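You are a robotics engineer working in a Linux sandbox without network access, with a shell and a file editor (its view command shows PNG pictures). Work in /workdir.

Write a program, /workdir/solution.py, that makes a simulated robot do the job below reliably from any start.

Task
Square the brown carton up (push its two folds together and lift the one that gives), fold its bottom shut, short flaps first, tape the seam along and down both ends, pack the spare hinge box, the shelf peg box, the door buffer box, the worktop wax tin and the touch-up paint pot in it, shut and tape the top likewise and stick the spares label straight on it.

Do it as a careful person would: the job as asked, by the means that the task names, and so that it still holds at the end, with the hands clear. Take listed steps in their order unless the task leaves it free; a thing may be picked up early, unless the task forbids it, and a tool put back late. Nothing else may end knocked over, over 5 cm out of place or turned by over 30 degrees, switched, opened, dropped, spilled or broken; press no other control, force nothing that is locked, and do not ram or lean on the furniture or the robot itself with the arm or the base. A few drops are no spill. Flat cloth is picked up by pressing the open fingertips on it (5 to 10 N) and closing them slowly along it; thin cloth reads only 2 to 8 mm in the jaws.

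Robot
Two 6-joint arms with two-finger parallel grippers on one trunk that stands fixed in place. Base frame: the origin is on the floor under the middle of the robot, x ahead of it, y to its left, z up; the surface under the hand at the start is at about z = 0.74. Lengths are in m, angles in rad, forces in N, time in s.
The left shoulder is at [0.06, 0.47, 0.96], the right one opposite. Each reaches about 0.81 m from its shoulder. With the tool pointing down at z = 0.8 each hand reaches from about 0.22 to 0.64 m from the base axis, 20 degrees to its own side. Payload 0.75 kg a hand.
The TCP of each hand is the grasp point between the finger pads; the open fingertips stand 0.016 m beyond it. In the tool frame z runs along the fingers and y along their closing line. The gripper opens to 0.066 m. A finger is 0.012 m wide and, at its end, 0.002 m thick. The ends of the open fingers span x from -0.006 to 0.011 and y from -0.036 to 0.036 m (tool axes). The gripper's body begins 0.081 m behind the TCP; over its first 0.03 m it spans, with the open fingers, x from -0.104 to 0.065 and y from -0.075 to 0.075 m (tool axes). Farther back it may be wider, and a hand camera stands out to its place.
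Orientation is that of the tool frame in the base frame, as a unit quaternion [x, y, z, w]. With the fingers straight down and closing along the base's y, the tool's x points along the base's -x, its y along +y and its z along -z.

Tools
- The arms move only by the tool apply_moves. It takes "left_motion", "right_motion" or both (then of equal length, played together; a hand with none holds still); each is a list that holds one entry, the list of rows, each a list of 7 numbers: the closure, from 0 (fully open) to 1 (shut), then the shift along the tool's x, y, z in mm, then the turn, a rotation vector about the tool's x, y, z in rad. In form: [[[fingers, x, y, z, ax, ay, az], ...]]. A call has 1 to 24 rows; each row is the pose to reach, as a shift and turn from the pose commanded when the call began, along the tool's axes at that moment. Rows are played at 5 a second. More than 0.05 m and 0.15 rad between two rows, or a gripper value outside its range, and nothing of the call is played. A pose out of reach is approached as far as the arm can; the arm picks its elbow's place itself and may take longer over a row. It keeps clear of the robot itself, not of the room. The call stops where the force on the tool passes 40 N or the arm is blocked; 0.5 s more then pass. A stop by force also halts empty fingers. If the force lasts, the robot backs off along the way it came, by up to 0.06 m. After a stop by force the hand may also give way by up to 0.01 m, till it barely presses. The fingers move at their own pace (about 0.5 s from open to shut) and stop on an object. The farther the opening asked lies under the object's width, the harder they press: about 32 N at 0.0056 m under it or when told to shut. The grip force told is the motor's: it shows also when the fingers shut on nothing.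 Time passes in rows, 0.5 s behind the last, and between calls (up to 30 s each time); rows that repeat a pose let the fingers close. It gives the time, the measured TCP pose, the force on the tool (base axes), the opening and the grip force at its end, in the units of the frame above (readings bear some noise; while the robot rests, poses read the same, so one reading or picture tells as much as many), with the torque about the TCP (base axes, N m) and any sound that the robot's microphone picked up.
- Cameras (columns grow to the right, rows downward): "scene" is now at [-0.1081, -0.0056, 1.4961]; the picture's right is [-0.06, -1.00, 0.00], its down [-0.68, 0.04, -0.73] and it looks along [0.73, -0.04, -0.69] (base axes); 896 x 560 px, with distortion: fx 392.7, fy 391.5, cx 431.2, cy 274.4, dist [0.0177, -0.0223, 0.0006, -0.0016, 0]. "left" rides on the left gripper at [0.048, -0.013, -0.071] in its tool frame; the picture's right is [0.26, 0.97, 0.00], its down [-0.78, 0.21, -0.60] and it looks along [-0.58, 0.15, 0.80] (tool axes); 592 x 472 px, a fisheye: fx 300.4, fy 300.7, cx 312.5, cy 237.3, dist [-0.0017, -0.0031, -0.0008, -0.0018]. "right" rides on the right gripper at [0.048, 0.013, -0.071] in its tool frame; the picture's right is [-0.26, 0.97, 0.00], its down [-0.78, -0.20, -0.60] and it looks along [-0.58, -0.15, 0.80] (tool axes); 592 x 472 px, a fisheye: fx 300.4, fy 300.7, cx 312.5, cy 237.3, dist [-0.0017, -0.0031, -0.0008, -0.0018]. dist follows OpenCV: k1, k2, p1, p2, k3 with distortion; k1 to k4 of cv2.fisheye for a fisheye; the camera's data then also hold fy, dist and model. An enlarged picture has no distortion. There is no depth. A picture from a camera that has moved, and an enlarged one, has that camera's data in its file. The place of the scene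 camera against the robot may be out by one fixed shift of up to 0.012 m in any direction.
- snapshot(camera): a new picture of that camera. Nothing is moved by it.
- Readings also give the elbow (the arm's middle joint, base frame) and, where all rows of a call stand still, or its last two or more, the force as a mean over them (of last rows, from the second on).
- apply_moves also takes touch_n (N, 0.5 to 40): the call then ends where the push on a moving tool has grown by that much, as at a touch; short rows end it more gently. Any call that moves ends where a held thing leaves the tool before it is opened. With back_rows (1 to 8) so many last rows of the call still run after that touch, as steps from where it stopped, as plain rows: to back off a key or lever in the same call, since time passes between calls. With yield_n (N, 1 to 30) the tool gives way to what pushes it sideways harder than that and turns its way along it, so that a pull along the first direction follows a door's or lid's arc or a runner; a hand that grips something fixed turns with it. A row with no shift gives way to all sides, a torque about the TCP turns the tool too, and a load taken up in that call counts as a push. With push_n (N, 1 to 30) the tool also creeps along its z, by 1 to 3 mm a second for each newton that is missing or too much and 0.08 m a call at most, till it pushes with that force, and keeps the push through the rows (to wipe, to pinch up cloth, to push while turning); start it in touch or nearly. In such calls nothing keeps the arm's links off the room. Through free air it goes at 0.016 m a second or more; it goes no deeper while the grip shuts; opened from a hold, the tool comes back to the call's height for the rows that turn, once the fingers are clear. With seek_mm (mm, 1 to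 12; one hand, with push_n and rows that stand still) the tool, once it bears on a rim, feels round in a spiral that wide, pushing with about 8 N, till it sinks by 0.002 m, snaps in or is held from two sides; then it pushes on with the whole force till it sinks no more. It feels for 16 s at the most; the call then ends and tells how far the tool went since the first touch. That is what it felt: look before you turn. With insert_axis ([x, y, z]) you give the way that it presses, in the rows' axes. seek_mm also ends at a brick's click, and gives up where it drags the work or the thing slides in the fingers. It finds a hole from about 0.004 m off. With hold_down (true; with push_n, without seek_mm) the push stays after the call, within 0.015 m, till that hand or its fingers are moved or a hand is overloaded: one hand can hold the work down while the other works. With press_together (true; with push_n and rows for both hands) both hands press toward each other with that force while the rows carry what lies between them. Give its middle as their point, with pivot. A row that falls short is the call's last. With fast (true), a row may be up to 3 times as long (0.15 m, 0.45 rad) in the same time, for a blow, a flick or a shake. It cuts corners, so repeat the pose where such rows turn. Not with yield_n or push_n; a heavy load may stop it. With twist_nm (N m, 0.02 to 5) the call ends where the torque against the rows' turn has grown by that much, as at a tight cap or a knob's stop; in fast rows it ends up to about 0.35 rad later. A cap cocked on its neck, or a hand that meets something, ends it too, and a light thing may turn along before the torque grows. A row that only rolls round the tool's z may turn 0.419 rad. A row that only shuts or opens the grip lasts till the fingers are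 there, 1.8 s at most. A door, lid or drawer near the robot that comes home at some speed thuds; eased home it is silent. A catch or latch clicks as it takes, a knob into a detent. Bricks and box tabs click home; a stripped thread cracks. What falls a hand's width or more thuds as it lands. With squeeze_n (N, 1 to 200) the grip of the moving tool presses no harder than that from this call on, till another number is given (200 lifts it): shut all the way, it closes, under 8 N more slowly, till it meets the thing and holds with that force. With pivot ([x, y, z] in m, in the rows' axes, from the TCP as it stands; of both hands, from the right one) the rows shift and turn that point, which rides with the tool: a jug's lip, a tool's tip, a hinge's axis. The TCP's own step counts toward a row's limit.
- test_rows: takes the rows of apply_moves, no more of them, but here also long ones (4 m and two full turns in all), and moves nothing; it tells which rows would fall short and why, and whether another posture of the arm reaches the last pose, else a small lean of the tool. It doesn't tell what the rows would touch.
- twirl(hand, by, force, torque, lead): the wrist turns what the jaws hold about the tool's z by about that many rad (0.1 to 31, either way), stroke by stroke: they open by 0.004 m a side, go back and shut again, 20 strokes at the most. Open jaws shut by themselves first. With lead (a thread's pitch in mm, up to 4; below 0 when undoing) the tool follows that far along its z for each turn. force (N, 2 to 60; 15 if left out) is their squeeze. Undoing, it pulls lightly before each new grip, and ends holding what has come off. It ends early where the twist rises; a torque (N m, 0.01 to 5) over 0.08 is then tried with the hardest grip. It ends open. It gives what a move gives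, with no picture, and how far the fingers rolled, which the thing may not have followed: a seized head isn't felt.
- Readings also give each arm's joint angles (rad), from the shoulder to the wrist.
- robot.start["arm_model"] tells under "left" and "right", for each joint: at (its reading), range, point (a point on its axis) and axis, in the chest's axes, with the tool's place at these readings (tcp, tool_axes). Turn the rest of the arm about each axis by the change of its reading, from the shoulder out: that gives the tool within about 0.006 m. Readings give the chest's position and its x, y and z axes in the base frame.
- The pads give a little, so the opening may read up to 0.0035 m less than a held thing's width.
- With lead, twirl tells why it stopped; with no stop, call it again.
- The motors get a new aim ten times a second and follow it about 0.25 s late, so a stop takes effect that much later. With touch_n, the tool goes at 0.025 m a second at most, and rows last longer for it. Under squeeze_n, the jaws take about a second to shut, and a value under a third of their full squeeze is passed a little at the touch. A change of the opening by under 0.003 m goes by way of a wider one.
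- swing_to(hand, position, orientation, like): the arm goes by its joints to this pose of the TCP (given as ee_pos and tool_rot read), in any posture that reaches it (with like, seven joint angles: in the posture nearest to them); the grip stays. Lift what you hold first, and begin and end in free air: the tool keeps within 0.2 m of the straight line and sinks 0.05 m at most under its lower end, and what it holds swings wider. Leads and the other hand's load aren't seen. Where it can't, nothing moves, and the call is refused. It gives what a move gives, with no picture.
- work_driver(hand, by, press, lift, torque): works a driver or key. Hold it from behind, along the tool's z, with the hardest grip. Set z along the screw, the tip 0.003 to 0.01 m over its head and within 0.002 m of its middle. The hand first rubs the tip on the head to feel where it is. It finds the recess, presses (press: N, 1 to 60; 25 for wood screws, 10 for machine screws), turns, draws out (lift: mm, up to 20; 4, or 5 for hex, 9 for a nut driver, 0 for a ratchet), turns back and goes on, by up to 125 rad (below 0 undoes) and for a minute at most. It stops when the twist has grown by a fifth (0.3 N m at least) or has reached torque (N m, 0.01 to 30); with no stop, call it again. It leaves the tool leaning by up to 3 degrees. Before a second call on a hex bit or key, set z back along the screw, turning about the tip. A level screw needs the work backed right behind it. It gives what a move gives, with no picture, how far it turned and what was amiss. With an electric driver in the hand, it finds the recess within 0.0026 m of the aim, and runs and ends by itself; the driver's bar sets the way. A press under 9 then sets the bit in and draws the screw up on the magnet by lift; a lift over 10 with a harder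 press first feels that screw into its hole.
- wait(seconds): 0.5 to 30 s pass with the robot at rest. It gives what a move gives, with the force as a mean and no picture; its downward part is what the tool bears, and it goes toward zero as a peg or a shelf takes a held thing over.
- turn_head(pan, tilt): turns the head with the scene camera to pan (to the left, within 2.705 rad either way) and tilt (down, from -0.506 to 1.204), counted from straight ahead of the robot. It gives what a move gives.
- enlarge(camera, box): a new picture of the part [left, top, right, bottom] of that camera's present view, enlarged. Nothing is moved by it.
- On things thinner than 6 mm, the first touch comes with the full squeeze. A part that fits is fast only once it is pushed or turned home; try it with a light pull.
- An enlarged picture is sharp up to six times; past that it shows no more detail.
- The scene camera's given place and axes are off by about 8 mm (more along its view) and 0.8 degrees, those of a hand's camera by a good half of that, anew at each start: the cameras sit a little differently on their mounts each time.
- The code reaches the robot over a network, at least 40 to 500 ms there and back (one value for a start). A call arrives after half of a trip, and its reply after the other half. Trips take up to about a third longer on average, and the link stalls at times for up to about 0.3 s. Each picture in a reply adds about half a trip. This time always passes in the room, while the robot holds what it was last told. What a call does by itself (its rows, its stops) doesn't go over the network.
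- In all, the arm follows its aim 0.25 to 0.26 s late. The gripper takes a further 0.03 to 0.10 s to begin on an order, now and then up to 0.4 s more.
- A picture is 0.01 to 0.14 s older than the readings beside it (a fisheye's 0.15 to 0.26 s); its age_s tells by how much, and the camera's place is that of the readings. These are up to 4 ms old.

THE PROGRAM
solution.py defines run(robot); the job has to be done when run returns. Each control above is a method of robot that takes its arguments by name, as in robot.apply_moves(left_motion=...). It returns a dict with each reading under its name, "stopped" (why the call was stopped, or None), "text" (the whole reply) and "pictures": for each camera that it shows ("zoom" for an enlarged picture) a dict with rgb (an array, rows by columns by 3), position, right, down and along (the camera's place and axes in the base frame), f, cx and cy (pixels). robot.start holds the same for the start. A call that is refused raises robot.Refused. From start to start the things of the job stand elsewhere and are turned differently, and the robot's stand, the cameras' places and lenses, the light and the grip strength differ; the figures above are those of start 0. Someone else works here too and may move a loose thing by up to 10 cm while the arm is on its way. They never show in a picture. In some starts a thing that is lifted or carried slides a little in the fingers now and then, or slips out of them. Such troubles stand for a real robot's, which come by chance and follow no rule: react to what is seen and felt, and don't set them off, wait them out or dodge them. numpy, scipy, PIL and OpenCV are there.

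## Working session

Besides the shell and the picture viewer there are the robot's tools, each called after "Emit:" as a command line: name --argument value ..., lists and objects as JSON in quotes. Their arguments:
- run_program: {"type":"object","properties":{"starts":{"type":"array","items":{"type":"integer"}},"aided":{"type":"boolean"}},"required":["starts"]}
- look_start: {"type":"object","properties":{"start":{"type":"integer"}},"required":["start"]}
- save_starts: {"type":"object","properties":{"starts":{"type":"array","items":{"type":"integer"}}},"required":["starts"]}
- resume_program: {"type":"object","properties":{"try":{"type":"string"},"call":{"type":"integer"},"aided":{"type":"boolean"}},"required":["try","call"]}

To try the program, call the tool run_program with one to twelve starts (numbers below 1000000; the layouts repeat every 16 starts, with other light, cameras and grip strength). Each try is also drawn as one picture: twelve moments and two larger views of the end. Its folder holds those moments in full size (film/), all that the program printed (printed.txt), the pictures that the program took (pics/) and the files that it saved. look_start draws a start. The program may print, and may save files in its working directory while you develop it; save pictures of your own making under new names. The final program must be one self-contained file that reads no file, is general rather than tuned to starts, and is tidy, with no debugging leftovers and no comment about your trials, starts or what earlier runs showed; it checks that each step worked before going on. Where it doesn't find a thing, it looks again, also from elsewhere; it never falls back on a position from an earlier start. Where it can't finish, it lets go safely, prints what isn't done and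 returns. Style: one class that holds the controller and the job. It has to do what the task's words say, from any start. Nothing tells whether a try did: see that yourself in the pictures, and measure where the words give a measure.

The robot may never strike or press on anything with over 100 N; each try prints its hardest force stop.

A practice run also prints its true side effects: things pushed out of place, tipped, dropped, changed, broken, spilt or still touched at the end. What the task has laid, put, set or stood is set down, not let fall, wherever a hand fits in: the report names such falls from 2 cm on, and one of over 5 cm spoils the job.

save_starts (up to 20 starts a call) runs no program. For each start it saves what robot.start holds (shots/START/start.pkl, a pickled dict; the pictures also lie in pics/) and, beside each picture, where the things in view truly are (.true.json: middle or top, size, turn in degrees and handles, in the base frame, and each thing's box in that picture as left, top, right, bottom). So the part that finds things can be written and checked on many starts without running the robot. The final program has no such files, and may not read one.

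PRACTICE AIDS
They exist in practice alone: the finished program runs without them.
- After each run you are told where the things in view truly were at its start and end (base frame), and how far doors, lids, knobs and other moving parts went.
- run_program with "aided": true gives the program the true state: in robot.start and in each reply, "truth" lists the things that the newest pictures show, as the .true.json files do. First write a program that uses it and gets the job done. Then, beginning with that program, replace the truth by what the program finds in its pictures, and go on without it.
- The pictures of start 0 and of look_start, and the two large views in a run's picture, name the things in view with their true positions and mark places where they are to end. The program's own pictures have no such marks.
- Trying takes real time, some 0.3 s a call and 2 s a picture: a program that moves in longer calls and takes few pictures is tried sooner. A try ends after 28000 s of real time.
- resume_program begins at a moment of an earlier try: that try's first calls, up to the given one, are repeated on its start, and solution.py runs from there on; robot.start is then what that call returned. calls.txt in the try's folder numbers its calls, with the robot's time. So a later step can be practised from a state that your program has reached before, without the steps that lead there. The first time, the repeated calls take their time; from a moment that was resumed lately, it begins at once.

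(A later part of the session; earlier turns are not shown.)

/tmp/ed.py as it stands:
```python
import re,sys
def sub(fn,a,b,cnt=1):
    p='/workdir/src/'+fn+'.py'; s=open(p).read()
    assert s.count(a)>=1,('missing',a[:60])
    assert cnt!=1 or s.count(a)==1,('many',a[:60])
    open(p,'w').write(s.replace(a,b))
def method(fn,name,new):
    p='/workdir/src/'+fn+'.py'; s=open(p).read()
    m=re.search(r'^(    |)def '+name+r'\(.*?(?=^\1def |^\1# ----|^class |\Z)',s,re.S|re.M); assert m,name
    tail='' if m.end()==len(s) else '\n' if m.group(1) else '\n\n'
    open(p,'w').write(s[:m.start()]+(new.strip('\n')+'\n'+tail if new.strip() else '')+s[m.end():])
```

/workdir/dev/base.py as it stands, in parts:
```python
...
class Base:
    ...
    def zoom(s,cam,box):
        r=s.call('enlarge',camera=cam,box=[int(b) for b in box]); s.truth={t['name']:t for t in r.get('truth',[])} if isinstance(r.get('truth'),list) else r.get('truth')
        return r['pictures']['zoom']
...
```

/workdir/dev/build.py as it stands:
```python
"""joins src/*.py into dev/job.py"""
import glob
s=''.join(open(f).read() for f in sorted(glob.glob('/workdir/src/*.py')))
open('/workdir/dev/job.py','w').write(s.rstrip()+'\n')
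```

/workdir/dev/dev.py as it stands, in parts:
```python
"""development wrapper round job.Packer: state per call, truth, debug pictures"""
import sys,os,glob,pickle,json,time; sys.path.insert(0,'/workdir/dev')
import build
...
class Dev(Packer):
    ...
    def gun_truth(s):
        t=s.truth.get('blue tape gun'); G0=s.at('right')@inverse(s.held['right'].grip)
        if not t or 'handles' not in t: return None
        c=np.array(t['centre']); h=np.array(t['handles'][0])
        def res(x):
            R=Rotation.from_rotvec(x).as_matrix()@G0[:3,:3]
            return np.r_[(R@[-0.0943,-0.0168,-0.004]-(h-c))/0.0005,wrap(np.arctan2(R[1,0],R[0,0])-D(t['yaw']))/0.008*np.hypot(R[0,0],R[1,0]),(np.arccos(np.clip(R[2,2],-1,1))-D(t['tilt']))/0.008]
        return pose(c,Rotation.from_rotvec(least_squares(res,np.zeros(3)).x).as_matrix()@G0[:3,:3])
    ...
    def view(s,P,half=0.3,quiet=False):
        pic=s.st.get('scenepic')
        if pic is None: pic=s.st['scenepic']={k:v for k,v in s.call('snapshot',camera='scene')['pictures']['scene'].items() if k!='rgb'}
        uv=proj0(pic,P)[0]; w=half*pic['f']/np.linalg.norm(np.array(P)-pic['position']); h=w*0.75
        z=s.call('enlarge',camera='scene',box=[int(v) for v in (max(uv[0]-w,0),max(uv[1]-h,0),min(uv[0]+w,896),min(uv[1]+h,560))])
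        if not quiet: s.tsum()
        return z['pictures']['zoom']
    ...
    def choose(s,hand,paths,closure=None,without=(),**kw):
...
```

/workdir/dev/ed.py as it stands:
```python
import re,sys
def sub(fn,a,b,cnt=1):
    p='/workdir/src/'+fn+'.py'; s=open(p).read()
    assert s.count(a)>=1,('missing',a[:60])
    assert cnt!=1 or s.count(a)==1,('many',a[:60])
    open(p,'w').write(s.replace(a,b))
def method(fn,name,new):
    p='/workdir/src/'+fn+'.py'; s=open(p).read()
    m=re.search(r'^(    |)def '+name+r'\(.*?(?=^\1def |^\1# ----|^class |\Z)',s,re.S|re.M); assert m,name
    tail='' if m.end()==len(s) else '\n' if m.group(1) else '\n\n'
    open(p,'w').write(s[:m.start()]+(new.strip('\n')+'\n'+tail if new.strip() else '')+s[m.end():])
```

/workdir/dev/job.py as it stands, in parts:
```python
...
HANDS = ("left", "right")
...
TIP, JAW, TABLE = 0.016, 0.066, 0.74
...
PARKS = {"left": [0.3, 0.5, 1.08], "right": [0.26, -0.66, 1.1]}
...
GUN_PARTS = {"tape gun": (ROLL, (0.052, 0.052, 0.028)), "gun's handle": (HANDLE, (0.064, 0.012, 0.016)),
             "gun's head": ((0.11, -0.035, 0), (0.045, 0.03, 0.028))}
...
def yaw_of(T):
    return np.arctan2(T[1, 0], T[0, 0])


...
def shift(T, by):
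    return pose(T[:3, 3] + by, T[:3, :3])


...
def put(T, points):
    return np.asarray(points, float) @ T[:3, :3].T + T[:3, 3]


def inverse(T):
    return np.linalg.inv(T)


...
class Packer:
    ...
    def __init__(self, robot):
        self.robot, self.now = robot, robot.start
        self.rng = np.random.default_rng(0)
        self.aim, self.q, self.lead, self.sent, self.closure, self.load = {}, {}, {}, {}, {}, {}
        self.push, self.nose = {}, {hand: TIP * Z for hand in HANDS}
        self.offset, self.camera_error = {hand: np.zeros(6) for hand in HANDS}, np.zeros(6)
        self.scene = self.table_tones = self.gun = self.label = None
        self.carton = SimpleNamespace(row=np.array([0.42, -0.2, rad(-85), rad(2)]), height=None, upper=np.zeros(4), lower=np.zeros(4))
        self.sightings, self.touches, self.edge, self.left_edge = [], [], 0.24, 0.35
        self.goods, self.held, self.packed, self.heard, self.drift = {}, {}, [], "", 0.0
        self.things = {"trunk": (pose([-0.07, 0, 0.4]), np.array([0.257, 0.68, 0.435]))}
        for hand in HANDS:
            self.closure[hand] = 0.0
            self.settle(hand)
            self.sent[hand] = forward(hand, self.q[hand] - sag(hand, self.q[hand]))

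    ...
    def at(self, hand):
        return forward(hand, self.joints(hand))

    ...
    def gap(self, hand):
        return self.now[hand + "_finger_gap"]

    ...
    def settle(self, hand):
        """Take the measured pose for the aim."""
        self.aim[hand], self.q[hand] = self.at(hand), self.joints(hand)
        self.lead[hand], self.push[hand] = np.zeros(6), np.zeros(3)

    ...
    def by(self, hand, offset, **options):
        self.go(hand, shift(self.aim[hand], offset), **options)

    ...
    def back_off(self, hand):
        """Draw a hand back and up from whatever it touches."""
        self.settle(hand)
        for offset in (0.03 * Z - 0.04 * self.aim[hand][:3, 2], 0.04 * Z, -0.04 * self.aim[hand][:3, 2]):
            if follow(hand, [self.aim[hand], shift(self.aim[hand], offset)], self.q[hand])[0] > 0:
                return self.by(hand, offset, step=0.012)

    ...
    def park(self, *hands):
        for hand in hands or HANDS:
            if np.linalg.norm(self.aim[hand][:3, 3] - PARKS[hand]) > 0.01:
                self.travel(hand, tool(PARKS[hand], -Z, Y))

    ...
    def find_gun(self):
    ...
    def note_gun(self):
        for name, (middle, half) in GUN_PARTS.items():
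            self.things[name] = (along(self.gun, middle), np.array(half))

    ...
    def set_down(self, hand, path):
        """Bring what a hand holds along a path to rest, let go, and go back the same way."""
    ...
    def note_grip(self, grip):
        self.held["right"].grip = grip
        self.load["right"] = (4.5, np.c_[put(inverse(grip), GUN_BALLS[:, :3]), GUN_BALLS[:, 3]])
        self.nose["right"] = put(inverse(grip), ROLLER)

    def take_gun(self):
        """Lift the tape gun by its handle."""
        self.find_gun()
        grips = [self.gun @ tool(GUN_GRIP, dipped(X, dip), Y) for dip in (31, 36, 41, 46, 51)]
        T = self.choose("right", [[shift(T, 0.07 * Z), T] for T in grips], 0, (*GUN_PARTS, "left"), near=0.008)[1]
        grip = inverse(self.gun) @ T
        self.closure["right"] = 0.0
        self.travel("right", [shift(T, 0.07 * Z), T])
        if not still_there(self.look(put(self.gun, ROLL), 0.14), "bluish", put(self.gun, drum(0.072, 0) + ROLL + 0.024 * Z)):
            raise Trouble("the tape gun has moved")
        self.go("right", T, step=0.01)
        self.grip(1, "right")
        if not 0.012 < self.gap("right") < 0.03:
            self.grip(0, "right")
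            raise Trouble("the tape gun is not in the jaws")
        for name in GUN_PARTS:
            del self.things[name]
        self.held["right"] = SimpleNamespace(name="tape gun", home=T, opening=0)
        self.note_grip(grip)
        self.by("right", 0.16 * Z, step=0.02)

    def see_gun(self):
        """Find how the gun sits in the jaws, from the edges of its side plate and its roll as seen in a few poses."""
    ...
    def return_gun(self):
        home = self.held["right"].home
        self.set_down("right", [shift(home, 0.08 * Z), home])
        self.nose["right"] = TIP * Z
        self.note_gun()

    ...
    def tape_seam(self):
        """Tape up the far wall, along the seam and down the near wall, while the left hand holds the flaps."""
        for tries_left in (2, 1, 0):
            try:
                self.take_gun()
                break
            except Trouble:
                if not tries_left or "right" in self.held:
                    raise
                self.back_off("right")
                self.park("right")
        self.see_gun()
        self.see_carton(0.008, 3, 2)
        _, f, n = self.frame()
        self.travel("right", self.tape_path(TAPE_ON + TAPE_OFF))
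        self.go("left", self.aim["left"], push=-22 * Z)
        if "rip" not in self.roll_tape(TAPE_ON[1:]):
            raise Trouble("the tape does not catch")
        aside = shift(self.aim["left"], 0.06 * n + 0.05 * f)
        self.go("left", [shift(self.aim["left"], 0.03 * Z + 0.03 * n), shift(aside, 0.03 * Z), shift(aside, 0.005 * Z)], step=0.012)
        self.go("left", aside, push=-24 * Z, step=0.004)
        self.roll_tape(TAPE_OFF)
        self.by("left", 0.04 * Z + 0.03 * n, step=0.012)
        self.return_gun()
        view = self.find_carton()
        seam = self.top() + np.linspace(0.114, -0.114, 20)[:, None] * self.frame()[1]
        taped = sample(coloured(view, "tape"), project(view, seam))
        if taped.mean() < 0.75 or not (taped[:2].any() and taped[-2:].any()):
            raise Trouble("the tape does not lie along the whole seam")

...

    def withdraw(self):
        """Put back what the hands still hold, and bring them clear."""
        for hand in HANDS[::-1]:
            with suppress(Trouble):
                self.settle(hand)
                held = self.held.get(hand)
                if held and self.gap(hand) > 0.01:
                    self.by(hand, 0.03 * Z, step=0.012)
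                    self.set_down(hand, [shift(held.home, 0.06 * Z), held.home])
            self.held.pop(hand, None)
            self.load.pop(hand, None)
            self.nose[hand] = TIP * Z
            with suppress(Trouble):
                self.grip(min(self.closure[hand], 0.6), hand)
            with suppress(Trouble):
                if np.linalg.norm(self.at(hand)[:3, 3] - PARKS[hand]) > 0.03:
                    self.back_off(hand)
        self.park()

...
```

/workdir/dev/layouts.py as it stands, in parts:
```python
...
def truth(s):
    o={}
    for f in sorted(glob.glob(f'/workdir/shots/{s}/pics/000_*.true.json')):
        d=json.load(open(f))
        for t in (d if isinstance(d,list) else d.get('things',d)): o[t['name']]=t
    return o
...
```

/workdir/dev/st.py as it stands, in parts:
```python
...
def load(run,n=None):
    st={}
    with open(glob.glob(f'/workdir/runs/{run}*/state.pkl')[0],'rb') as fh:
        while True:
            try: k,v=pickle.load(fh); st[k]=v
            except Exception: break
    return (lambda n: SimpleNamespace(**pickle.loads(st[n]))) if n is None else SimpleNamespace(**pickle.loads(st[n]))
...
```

Emit:
resume_program --try "122_start3" --call 212 --aided true

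```text
start 3: the program ran to its end; ended at 730 s after 143 calls; force stops 0; side effects: none; picture: runs/133_start3/film.png
truly, at the start (base frame, m): brown carton middle [0.446, -0.131, 0.742], turned -95.0 degrees; spare hinge box middle [0.383, 0.174, 0.757], turned -34.0 degrees; brown carton inside top [0.402, -0.126, 0.828], turned -95.0 degrees; shelf peg box middle [0.367, 0.077, 0.753], turned 166.0 degrees; door buffer box middle [0.536, 0.276, 0.755], turned 175.0 degrees; worktop wax tin middle [0.608, 0.039, 0.753], turned 162.0 degrees; touch-up paint pot middle [0.581, 0.171, 0.765], turned 164.0 degrees; spares label middle [0.675, 0.196, 0.815], turned -68.0 degrees; brown carton left bottom flap middle [0.36, -0.087, 0.749], turned to 0.0 degrees (shut 90.0, open 0.0); brown carton front bottom flap middle [0.353, -0.122, 0.742], turned to 0.0 degrees (shut 90.0, open 0.0); brown carton left wall middle [0.45, -0.096, 0.749], turned to 2.0 degrees (shut 90.0, open 0.0); brown carton back bottom flap middle [0.337, -0.291, 0.752], turned to 0.0 degrees (shut 90.0, open 0.0); brown carton back wall middle [0.431, -0.3, 0.752], turned to 178.0 degrees (shut 90.0, open 0.0); brown carton left top flap middle [0.539, -0.104, 0.749], turned to 0.0 degrees (shut 90.0, open 0.0); brown carton right bottom flap middle [0.338, -0.326, 0.745], turned to -0.0 degrees (shut 90.0, open 0.0); brown carton front top flap middle [0.54, -0.139, 0.742], turned to 0.0 degrees (shut 90.0, open 0.0)
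truly, at the end (base frame, m): brown carton middle [0.364, -0.051, 0.876], turned -145.0 degrees; spare hinge box middle [0.383, 0.174, 0.757], turned -34.0 degrees; brown carton inside top [0.414, -0.122, 0.921], turned -145.0 degrees; shelf peg box middle [0.362, 0.311, 0.753], turned 180.0 degrees; door buffer box middle [0.536, 0.276, 0.755], turned 175.0 degrees; worktop wax tin middle [0.465, 0.392, 0.753], turned 139.0 degrees; touch-up paint pot middle [0.581, 0.171, 0.765], turned 164.0 degrees; spares label middle [0.675, 0.196, 0.815], turned -68.0 degrees
truly, parts that move: brown carton left bottom flap turns from 90 (shut) to 0 (open) degrees: 0 at the start, -0.1 to 156.4 on the way, 94 at the end; brown carton front bottom flap turns from 90 (shut) to 0 (open) degrees: 0 at the start, -2 to 0.2 on the way, -1.3 at the end; brown carton left wall turns from 90 (shut) to 0 (open) degrees: 2 at the start, 2 to 122.6 on the way, 87.7 at the end; brown carton back bottom flap turns from 90 (shut) to 0 (open) degrees: 0 at the start, -1.2 to 0 on the way, -1.2 at the end; brown carton back wall turns from 90 (shut) to 0 (open) degrees: 178 at the start, 45 to 178 on the way, 92.3 at the end; brown carton left top flap turns from 90 (shut) to 0 (open) degrees: 0 at the start, 0 to 0 on the way, -0 at the end; brown carton right bottom flap turns from 90 (shut) to 0 (open) degrees: -0 at the start, -4.6 to 159.3 on the way, 92.1 at the end; brown carton front top flap turns from 90 (shut) to 0 (open) degrees: 0 at the start, 0 to 2.8 on the way, 1.1 at the end
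24 -81 2 f0.40 e-6,-1,-0 w2.0 t0
222 touch_:934 e-6,-1,-0 w2.0 t0 [0 0 0 0] l[0,0,2]F[-2,2,1] r[0,2,2]F[-2,-1,0]
224 touch_:936 e-6,-1,-0 w2.0 t0 [0 0 0 0] l[1,-2,5]F[-3,4,5] r[0,4,1]F[-2,1,1]
[224] touch left [0.41 0.02] z 1.3 lag 5.2 F [-3.  4.  5.]
226 touch_:934 e-6,-1,-0 w2.0 t0 [0 0 0 0] l[2,-2,4]F[-2,3,4] r[0,4,0]F[-2,0,1]
228 touch_:936 e-6,-1,-0 w2.0 t0 [0 0 0 0] l[2,-2,4]F[-3,2,3] r[2,3,4]F[-5,-1,8]
[228] touch right [ 0.48 -0.44] z 0.3 lag 4.3 F [-5. -1.  8.]
230 push_f:1402 e-6,-1,-0 w2.0 t0 [0 0 0 0] l[1,3,-1]F[-2,4,2] r[-2,0,-2]F[3,0,-2]
232 push_f:1404 e-6,-1,-0 w2.0 t0 [0 0 0 0] l[2,5,-1]F[-2,6,5] r[-1,0,-2]F[2,-1,-1]
234 push_f:1406 e-6,-6,1 w2.0 t0 [0 0 0 0] l[2,2,0]F[-1,7,7] r[-4,8,-2]F[4,-5,0]
236 push_f:1411 e-6,-5,1 w25.7 t0 [0 0 0 0] l[1,-2,0]F[-1,13,4] r[-3,-3,-5]F[3,-16,4]
238 push_f:1411 e-6,-6,1 w28.8 t0 [0 0 0 0] l[1,-1,0]F[-1,12,5] r[-3,1,3]F[4,-14,4]
240 push_f:1411 e-7,-5,-0 w55.2 t0 [0 0 0 0] l[0,-2,-1]F[1,5,7] r[1,2,5]F[0,-6,4]
242 push_f:1411 e-6,-5,-0 w83.6 t0 [0 0 0 0] l[-1,-1,-1]F[2,-2,4] r[-1,8,6]F[-4,-4,5]
244 push_f:1411 e-4,67,1 w122.6 t7 [0 - 0 0] l[-1,-1,-1]F[3,0,6] r[1,-1,2]F[-2,-5,0]
246 push_f:1413 e-20,-8,2 w43.7 t0 [0 0 0 0] l[-2,0,-1]F[0,-1,4] r[1,-1,0]F[0,-1,1]
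248 push_f:1414 e-20,-8,2 w43.7 t0 [0 0 0 0] l[-2,1,-5]F[0,-2,-2] r[-2,1,-2]F[0,1,-1]
[253] C 0.486 -0.117 -83 44 f0.35 e-3,-1,-0 wNone t0
== push_folds [253]
[256] C 0.486 -0.117 -83 44 f0.36 e-3,-1,-0 w43.7 t0
[259] C 0.488 -0.117 -82 45 f0.36 e-4,-2,-0 w44.0 t0
[266] C 0.359 -0.171 47 50 f0.06 e-29,27,19 wNone t90 |0/- 0/- 0/0 0/0
[268] C 0.378 -0.202 28 64 f0.38 e-1,-2,0 wNone t90 |0/- 0/- 0/0 0/0
== stand_up [268]
[271] trim l [-4. -1. -1.] 2 [ 1.  1. -1.] -0.18
[274] C 0.378 -0.202 28 64 f0.37 e-1,-2,0 w63.7 t90 |0/0 0/0 0/0 0/0
[285] C 0.406 -0.185 24 83 f0.35 e-2,-1,-1 wNone t90 |0/- 0/- 0/1 0/0
== square [285]
[290] C 0.406 -0.185 25 83 f0.34 e-3,-1,-0 w82.4 t90 |0/- 0/-1 0/- 0/0
[300] C 0.413 -0.146 47 80 f0.36 e-2,-1,0 wNone t90 |0/- 0/- 0/- 0/-
== slide [300]
[303] C 0.413 -0.146 47 80 f0.37 e-2,-1,0 w80.0 t90 |0/0 0/-1 0/1 0/0
[320] C 0.416 -0.143 47 88 f0.35 e-0,-1,0 wNone t90 |-1/- -1/- 96/- -2/-
[324] C 0.415 -0.143 48 88 f0.35 e-1,-1,1 w88.2 t90 |-1/0 -1/-1 96/92 -2/-1
[340] C 0.413 -0.143 47 88 f0.35 e-1,-1,-0 wNone t90 |50/- -0/- 96/- -2/-
[342] trim r [-2.  3.  4.] 2 [-2.  3. -1.] 1.43
[353] trim r [-5. -0. -2.] 1 [ 1.  0. -2.] 1.69
[355] C 0.410 -0.125 35 88 f0.35 e-1,-1,0 wNone t90 |94/- -2/- 96/- -2/-
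== shut_short_flaps [355]
```

```bash
cd /workdir; cat > /tmp/e.py <<'E'
import sys; sys.path.insert(0,'/workdir/dev')
from ed import *
V='20_vision'; C='60_carton'; F='70_flaps'; T='75_tape'; J='90_job'; M='30_motion'
method(J,'withdraw','''
    def release(self, hand):
        """Put back what a hand still holds, and draw it back."""
        with suppress(Trouble):
            self.settle(hand)
            held = self.held.get(hand)
            if held and self.gap(hand) > 0.01:
                self.by(hand, 0.03 * Z, step=0.012)
                self.set_down(hand, [shift(held.home, 0.06 * Z), held.home])
        self.held.pop(hand, None)
        self.load.pop(hand, None)
        self.nose[hand] = TIP * Z
        with suppress(Trouble):
            self.grip(min(self.closure[hand], 0.6), hand)
        with suppress(Trouble):
            if np.linalg.norm(self.at(hand)[:3, 3] - PARKS[hand]) > 0.03:
                self.back_off(hand)

    def withdraw(self):
        for hand in HANDS[::-1]:
            self.release(hand)
        self.park()
''')
sub(T,'''                self.take_gun()
                break
            except Trouble:
                if not tries_left or "right" in self.held:
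                    raise
                self.back_off("right")
                self.park("right")
        self.see_gun()
''','''                self.take_gun()
                self.see_gun()
                break
            except Trouble as trouble:
                if not tries_left:
                    raise
                print(f"take_gun: {trouble}")
                self.release("right")
                self.park("right")
''')
sub(T,'''        grips = [self.gun @ tool(GUN_GRIP, dipped(X, dip), Y) for dip in (31, 36, 41, 46, 51)]
        T = self.choose("right", [[shift(T, 0.07 * Z), T] for T in grips], 0, (*GUN_PARTS, "left"), near=0.008)[1]
        grip = inverse(self.gun) @ T
''','''        home = self.gun if self.gun_home is None else self.gun_home
        paths = [[shift(self.gun @ grip, 0.07 * Z), self.gun @ grip, home @ grip]
                 for grip in (tool(GUN_GRIP, dipped(X, dip), Y) for dip in (31, 36, 41, 46, 51))]
        _, T, back = self.choose("right", paths, 0, (*GUN_PARTS, "left"), near=0.008)
''')
sub(T,'''home=T, opening=0)
        self.note_grip(grip)''','''home=back, opening=0)
        self.gun_home = home
        self.note_grip(inverse(self.gun) @ T)''')
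sub(T,'''        self.nose["right"] = TIP * Z
        self.note_gun()''','''        self.nose["right"], self.gun, self.gun_home = TIP * Z, self.gun_home, None
        self.note_gun()''')
sub(M,'self.gun = self.label = None','self.gun = self.gun_home = self.label = None')
E
python3 /tmp/e.py; cat > solution.py <<'E'
import sys; sys.path.insert(0,'/workdir/dev')
from dev import *
def run(robot):
    s=Dev(robot,('122_start1',105))
    def info(tag):
        s.view(put(s.at('right'),[0,0,0.08]),0.25,True); G=s.gun_truth(); g=inverse(G)@s.at('right') if G is not None else np.eye(4)
        print(tag,'gap',s.gap('right'),'F',s.now['right_finger_force'],'grip at',(g[:3,3]*1000).round(),'dip',round(np.degrees(np.arctan2(-g[2,2],g[0,2]))),'tilt',s.truth.get('blue tape gun',{}).get('tilt'))
    for k in range(4):
        try:
            s.take_gun(); info('lift'); s.see_gun(); info('seen'); s.return_gun()
        except Trouble as e:
            print(e,s.now['text'][-300:]); s.release('right')
        s.park('right'); s.view(s.gun[:3,3],0.25,True); t=s.truth['blue tape gun']; print(t['centre'],t['yaw'],t['tilt'])
E
```

```text
(no output)
```

Emit:
resume_program --try "122_start1" --call 105 --aided true

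```text
start 1: the program crashed; ended at 272 s after 27 calls; force stops 0; side effects: none; picture: runs/134_start1/film.png
truly, at the start (base frame, m): brown carton middle [0.379, -0.102, 0.742], turned -75.0 degrees; spare hinge box middle [0.35, 0.371, 0.757], turned 17.0 degrees; brown carton inside top [0.336, -0.114, 0.828], turned -75.0 degrees; shelf peg box middle [0.368, 0.247, 0.753], turned -36.0 degrees; door buffer box middle [0.486, 0.3, 0.755], turned -93.0 degrees; worktop wax tin middle [0.5, 0.181, 0.753], turned 59.0 degrees; touch-up paint pot middle [0.395, 0.136, 0.765], turned 145.0 degrees; spares label middle [0.627, 0.195, 0.815], turned -118.0 degrees; brown carton left bottom flap middle [0.283, -0.091, 0.749], turned to 0.0 degrees (shut 90.0, open 0.0); brown carton left wall middle [0.37, -0.068, 0.749], turned to 2.0 degrees (shut 90.0, open 0.0); brown carton front bottom flap middle [0.288, -0.126, 0.742], turned to 0.0 degrees (shut 90.0, open 0.0); brown carton left top flap middle [0.457, -0.046, 0.749], turned to 0.0 degrees (shut 90.0, open 0.0); brown carton front top flap middle [0.47, -0.078, 0.742], turned to 0.0 degrees (shut 90.0, open 0.0); brown carton back bottom flap middle [0.331, -0.29, 0.752], turned to 0.0 degrees (shut 90.0, open 0.0); brown carton back wall middle [0.422, -0.267, 0.752], turned to 178.0 degrees (shut 90.0, open 0.0); brown carton back top flap middle [0.513, -0.243, 0.752], turned to 0.0 degrees (shut 90.0, open 0.0)
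truly, at the end (base frame, m): brown carton middle [0.379, -0.102, 0.742], turned -75.0 degrees; spare hinge box middle [0.35, 0.371, 0.757], turned 17.0 degrees; brown carton inside top [0.336, -0.114, 0.828], turned -75.0 degrees; shelf peg box middle [0.368, 0.247, 0.753], turned -36.0 degrees; door buffer box middle [0.486, 0.3, 0.755], turned -93.0 degrees; worktop wax tin middle [0.5, 0.181, 0.753], turned 59.0 degrees; touch-up paint pot middle [0.395, 0.136, 0.765], turned 145.0 degrees; spares label middle [0.627, 0.195, 0.815], turned -118.0 degrees
truly, parts that move: brown carton left bottom flap turns from 90 (shut) to 0 (open) degrees: 0 at the start, 0 to 0 on the way, 0 at the end; brown carton left wall turns from 90 (shut) to 0 (open) degrees: 2 at the start, 2 to 2 on the way, 2 at the end; brown carton front bottom flap turns from 90 (shut) to 0 (open) degrees: 0 at the start, 0 to 0 on the way, 0 at the end; brown carton left top flap turns from 90 (shut) to 0 (open) degrees: 0 at the start, 0 to 0 on the way, 0 at the end; brown carton front top flap turns from 90 (shut) to 0 (open) degrees: 0 at the start, 0 to 0 on the way, 0 at the end; brown carton back bottom flap turns from 90 (shut) to 0 (open) degrees: 0 at the start, 0 to 0 on the way, 0 at the end; brown carton back wall turns from 90 (shut) to 0 (open) degrees: 178 at the start, 178 to 178 on the way, 178 at the end; brown carton back top flap turns from 90 (shut) to 0 (open) degrees: 0 at the start, 0 to 0 on the way, 0 at the end
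[107] trim r [0. 1. 5.] 1 [ 2. -0.  1.] 0.81
lift gap 0.0218 F 32.8 grip at [-77. -17.  -6.] dip 28 tilt 6
seen gap 0.0218 F 32.7 grip at [-80. -15. -10.] dip 28 tilt 95
Traceback (most recent call last):
  File "solution.py", line 13, in run
    s.park('right'); s.view(s.gun[:3,3],0.25,True); t=s.truth['blue tape gun']; print(t['centre'],t['yaw'],t['tilt'])
                                                      ~~~~~~~^^^^^^^^^^^^^^^^^
KeyError: 'blue tape gun'
```

```bash
cd /workdir; python3 - <<'E'
s=open('solution.py').read()
s=s.replace("s.view(s.gun[:3,3],0.25,True); t=s.truth['blue tape gun']; print(t['centre'],t['yaw'],t['tilt'])","s.find_gun(); print(s.gun[:2,3],round(np.degrees(yaw_of(s.gun))))").replace("range(4)","range(7)").replace("s.see_gun(); info('seen'); ","")
open('solution.py','w').write(s)
E
```

```text
(no output)
```

Emit:
resume_program --try "122_start1" --call 105 --aided true

```text
start 1: the program ran to its end; ended at 406 s after 107 calls; force stops 0; side effects: none; picture: runs/135_start1/film.png
truly, at the start (base frame, m): brown carton middle [0.379, -0.102, 0.742], turned -75.0 degrees; spare hinge box middle [0.35, 0.371, 0.757], turned 17.0 degrees; brown carton inside top [0.336, -0.114, 0.828], turned -75.0 degrees; shelf peg box middle [0.368, 0.247, 0.753], turned -36.0 degrees; door buffer box middle [0.486, 0.3, 0.755], turned -93.0 degrees; worktop wax tin middle [0.5, 0.181, 0.753], turned 59.0 degrees; touch-up paint pot middle [0.395, 0.136, 0.765], turned 145.0 degrees; spares label middle [0.627, 0.195, 0.815], turned -118.0 degrees; brown carton left bottom flap middle [0.283, -0.091, 0.749], turned to 0.0 degrees (shut 90.0, open 0.0); brown carton left wall middle [0.37, -0.068, 0.749], turned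 to 2.0 degrees (shut 90.0, open 0.0); brown carton front bottom flap middle [0.288, -0.126, 0.742], turned to 0.0 degrees (shut 90.0, open 0.0); brown carton left top flap middle [0.457, -0.046, 0.749], turned to 0.0 degrees (shut 90.0, open 0.0); brown carton front top flap middle [0.47, -0.078, 0.742], turned to 0.0 degrees (shut 90.0, open 0.0); brown carton back bottom flap middle [0.331, -0.29, 0.752], turned to 0.0 degrees (shut 90.0, open 0.0); brown carton back wall middle [0.422, -0.267, 0.752], turned to 178.0 degrees (shut 90.0, open 0.0); brown carton back top flap middle [0.513, -0.243, 0.752], turned to 0.0 degrees (shut 90.0, open 0.0)
truly, at the end (base frame, m): brown carton middle [0.379, -0.102, 0.742], turned -75.0 degrees; spare hinge box middle [0.35, 0.371, 0.757], turned 17.0 degrees; brown carton inside top [0.336, -0.114, 0.828], turned -75.0 degrees; shelf peg box middle [0.368, 0.247, 0.753], turned -36.0 degrees; door buffer box middle [0.486, 0.3, 0.755], turned -93.0 degrees; worktop wax tin middle [0.5, 0.181, 0.753], turned 59.0 degrees; touch-up paint pot middle [0.395, 0.136, 0.765], turned 145.0 degrees; spares label middle [0.627, 0.195, 0.815], turned -118.0 degrees
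truly, parts that move: brown carton left bottom flap turns from 90 (shut) to 0 (open) degrees: 0 at the start, 0 to 0 on the way, 0 at the end; brown carton left wall turns from 90 (shut) to 0 (open) degrees: 2 at the start, 2 to 2 on the way, 2 at the end; brown carton front bottom flap turns from 90 (shut) to 0 (open) degrees: 0 at the start, 0 to 0 on the way, 0 at the end; brown carton left top flap turns from 90 (shut) to 0 (open) degrees: 0 at the start, 0 to 0 on the way, 0 at the end; brown carton front top flap turns from 90 (shut) to 0 (open) degrees: 0 at the start, 0 to 0 on the way, 0 at the end; brown carton back bottom flap turns from 90 (shut) to 0 (open) degrees: 0 at the start, 0 to 0 on the way, 0 at the end; brown carton back wall turns from 90 (shut) to 0 (open) degrees: 178 at the start, 178 to 178 on the way, 178 at the end; brown carton back top flap turns from 90 (shut) to 0 (open) degrees: 0 at the start, 0 to 0 on the way, 0 at the end
[107] trim r [0. 0. 5.] 1 [ 0.  1. -0.] 0.81
lift gap 0.0215 F 33.1 grip at [-75. -18.  -5.] dip 28 tilt 7
[115] trim r [4. 2. 4.] 2 [ 0.  1. -0.] 0.81
[ 0.5702 -0.532 ] 30
lift gap 0.0217 F 32.8 grip at [-77. -18.  -7.] dip 30 tilt 5
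[131] trim r [2. 4. 0.] 2 [ 0.  2. -2.] 0.8
[138] trim r [-3.  3.  2.] 1 [ 1. -2. -3.] 1.69
[ 0.5724 -0.5294] 31
lift gap 0.0215 F 33.1 grip at [-75. -17.  -7.] dip 29 tilt 5
[ 0.5771 -0.5292] 31
lift gap 0.0219 F 33.0 grip at [-75. -17.  -7.] dip 29 tilt 5
[ 0.5816 -0.5312] 32
lift gap 0.0216 F 32.8 grip at [-75. -17.  -7.] dip 30 tilt 5
[ 0.586  -0.5332] 32
lift gap 0.0215 F 33.1 grip at [-76. -17.  -4.] dip 26 tilt 9
[ 0.5922 -0.5342] 31
lift gap 0.0216 F 32.9 grip at [-75. -17.  -7.] dip 29 tilt 5
[204] trim r [4. 1. 1.] 1 [ 0. -0. -1.] 0.81
[210] trim r [-4. -1. -1.] 1 [-1. -1. -2.] 1.69
[ 0.5934 -0.5396] 30
```

```bash
cd /workdir; cat runs/122_start0/printed.txt | cut -c1-200; python3 - <<'E'
import glob,json,cv2,numpy as np
fs=[f for f in sorted(glob.glob('runs/122_start0/pics/*zoom.json'),key=lambda f:int(f.split('/')[-1].split('_')[0])) if json.load(open(f))['position'][0]>0.05]
fs.append(sorted(glob.glob('runs/122_start0/pics/*zoom.json'),key=lambda f:int(f.split('/')[-1].split('_')[0]))[-1])
ims=[cv2.resize(cv2.imread(f[:-4]+'png'),(400,300)) for f in fs]; print(fs)
cv2.imwrite('tmp/m.png',np.hstack(ims))
E
```

```text
[249] open_carton: a move fell short: stopped in row 11 (right hand): the force on the tool passed its limit at 47 N (the readings are f open_carton:1904 push_folds:1398
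[421] tape | rrr| r| r| snap
[768] tape | rrr| r| rsnap, r| snap
[825] The carton is packed, taped and labelled.
1971s real
['runs/122_start0/pics/477_zoom.json', 'runs/122_start0/pics/482_zoom.json', 'runs/122_start0/pics/839_zoom.json', 'runs/122_start0/pics/843_zoom.json', 'runs/122_start0/pics/894_zoom.json']
```

```bash
cd /workdir; ls; wc -l src/*.py; cat solution.py | head -30
```

```text
dev
pics
runs
shots
solution.py
src
start0
tmp
    81 src/00_head.py
   211 src/10_geom.py
   291 src/20_vision.py
   270 src/30_motion.py
   192 src/40_eyes.py
   122 src/50_goods.py
   271 src/60_carton.py
   212 src/70_flaps.py
   104 src/75_tape.py
   118 src/80_pack.py
    93 src/90_job.py
  1965 total
import sys; sys.path.insert(0,'/workdir/dev')
from dev import *
def run(robot):
    s=Dev(robot,('122_start1',105))
    def info(tag):
        s.view(put(s.at('right'),[0,0,0.08]),0.25,True); G=s.gun_truth(); g=inverse(G)@s.at('right') if G is not None else np.eye(4)
        print(tag,'gap',s.gap('right'),'F',s.now['right_finger_force'],'grip at',(g[:3,3]*1000).round(),'dip',round(np.degrees(np.arctan2(-g[2,2],g[0,2]))),'tilt',s.truth.get('blue tape gun',{}).get('tilt'))
    for k in range(7):
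        try:
            s.take_gun(); info('lift'); s.return_gun()
        except Trouble as e:
            print(e,s.now['text'][-300:]); s.release('right')
        s.park('right'); s.find_gun(); print(s.gun[:2,3],round(np.degrees(yaw_of(s.gun))))
```

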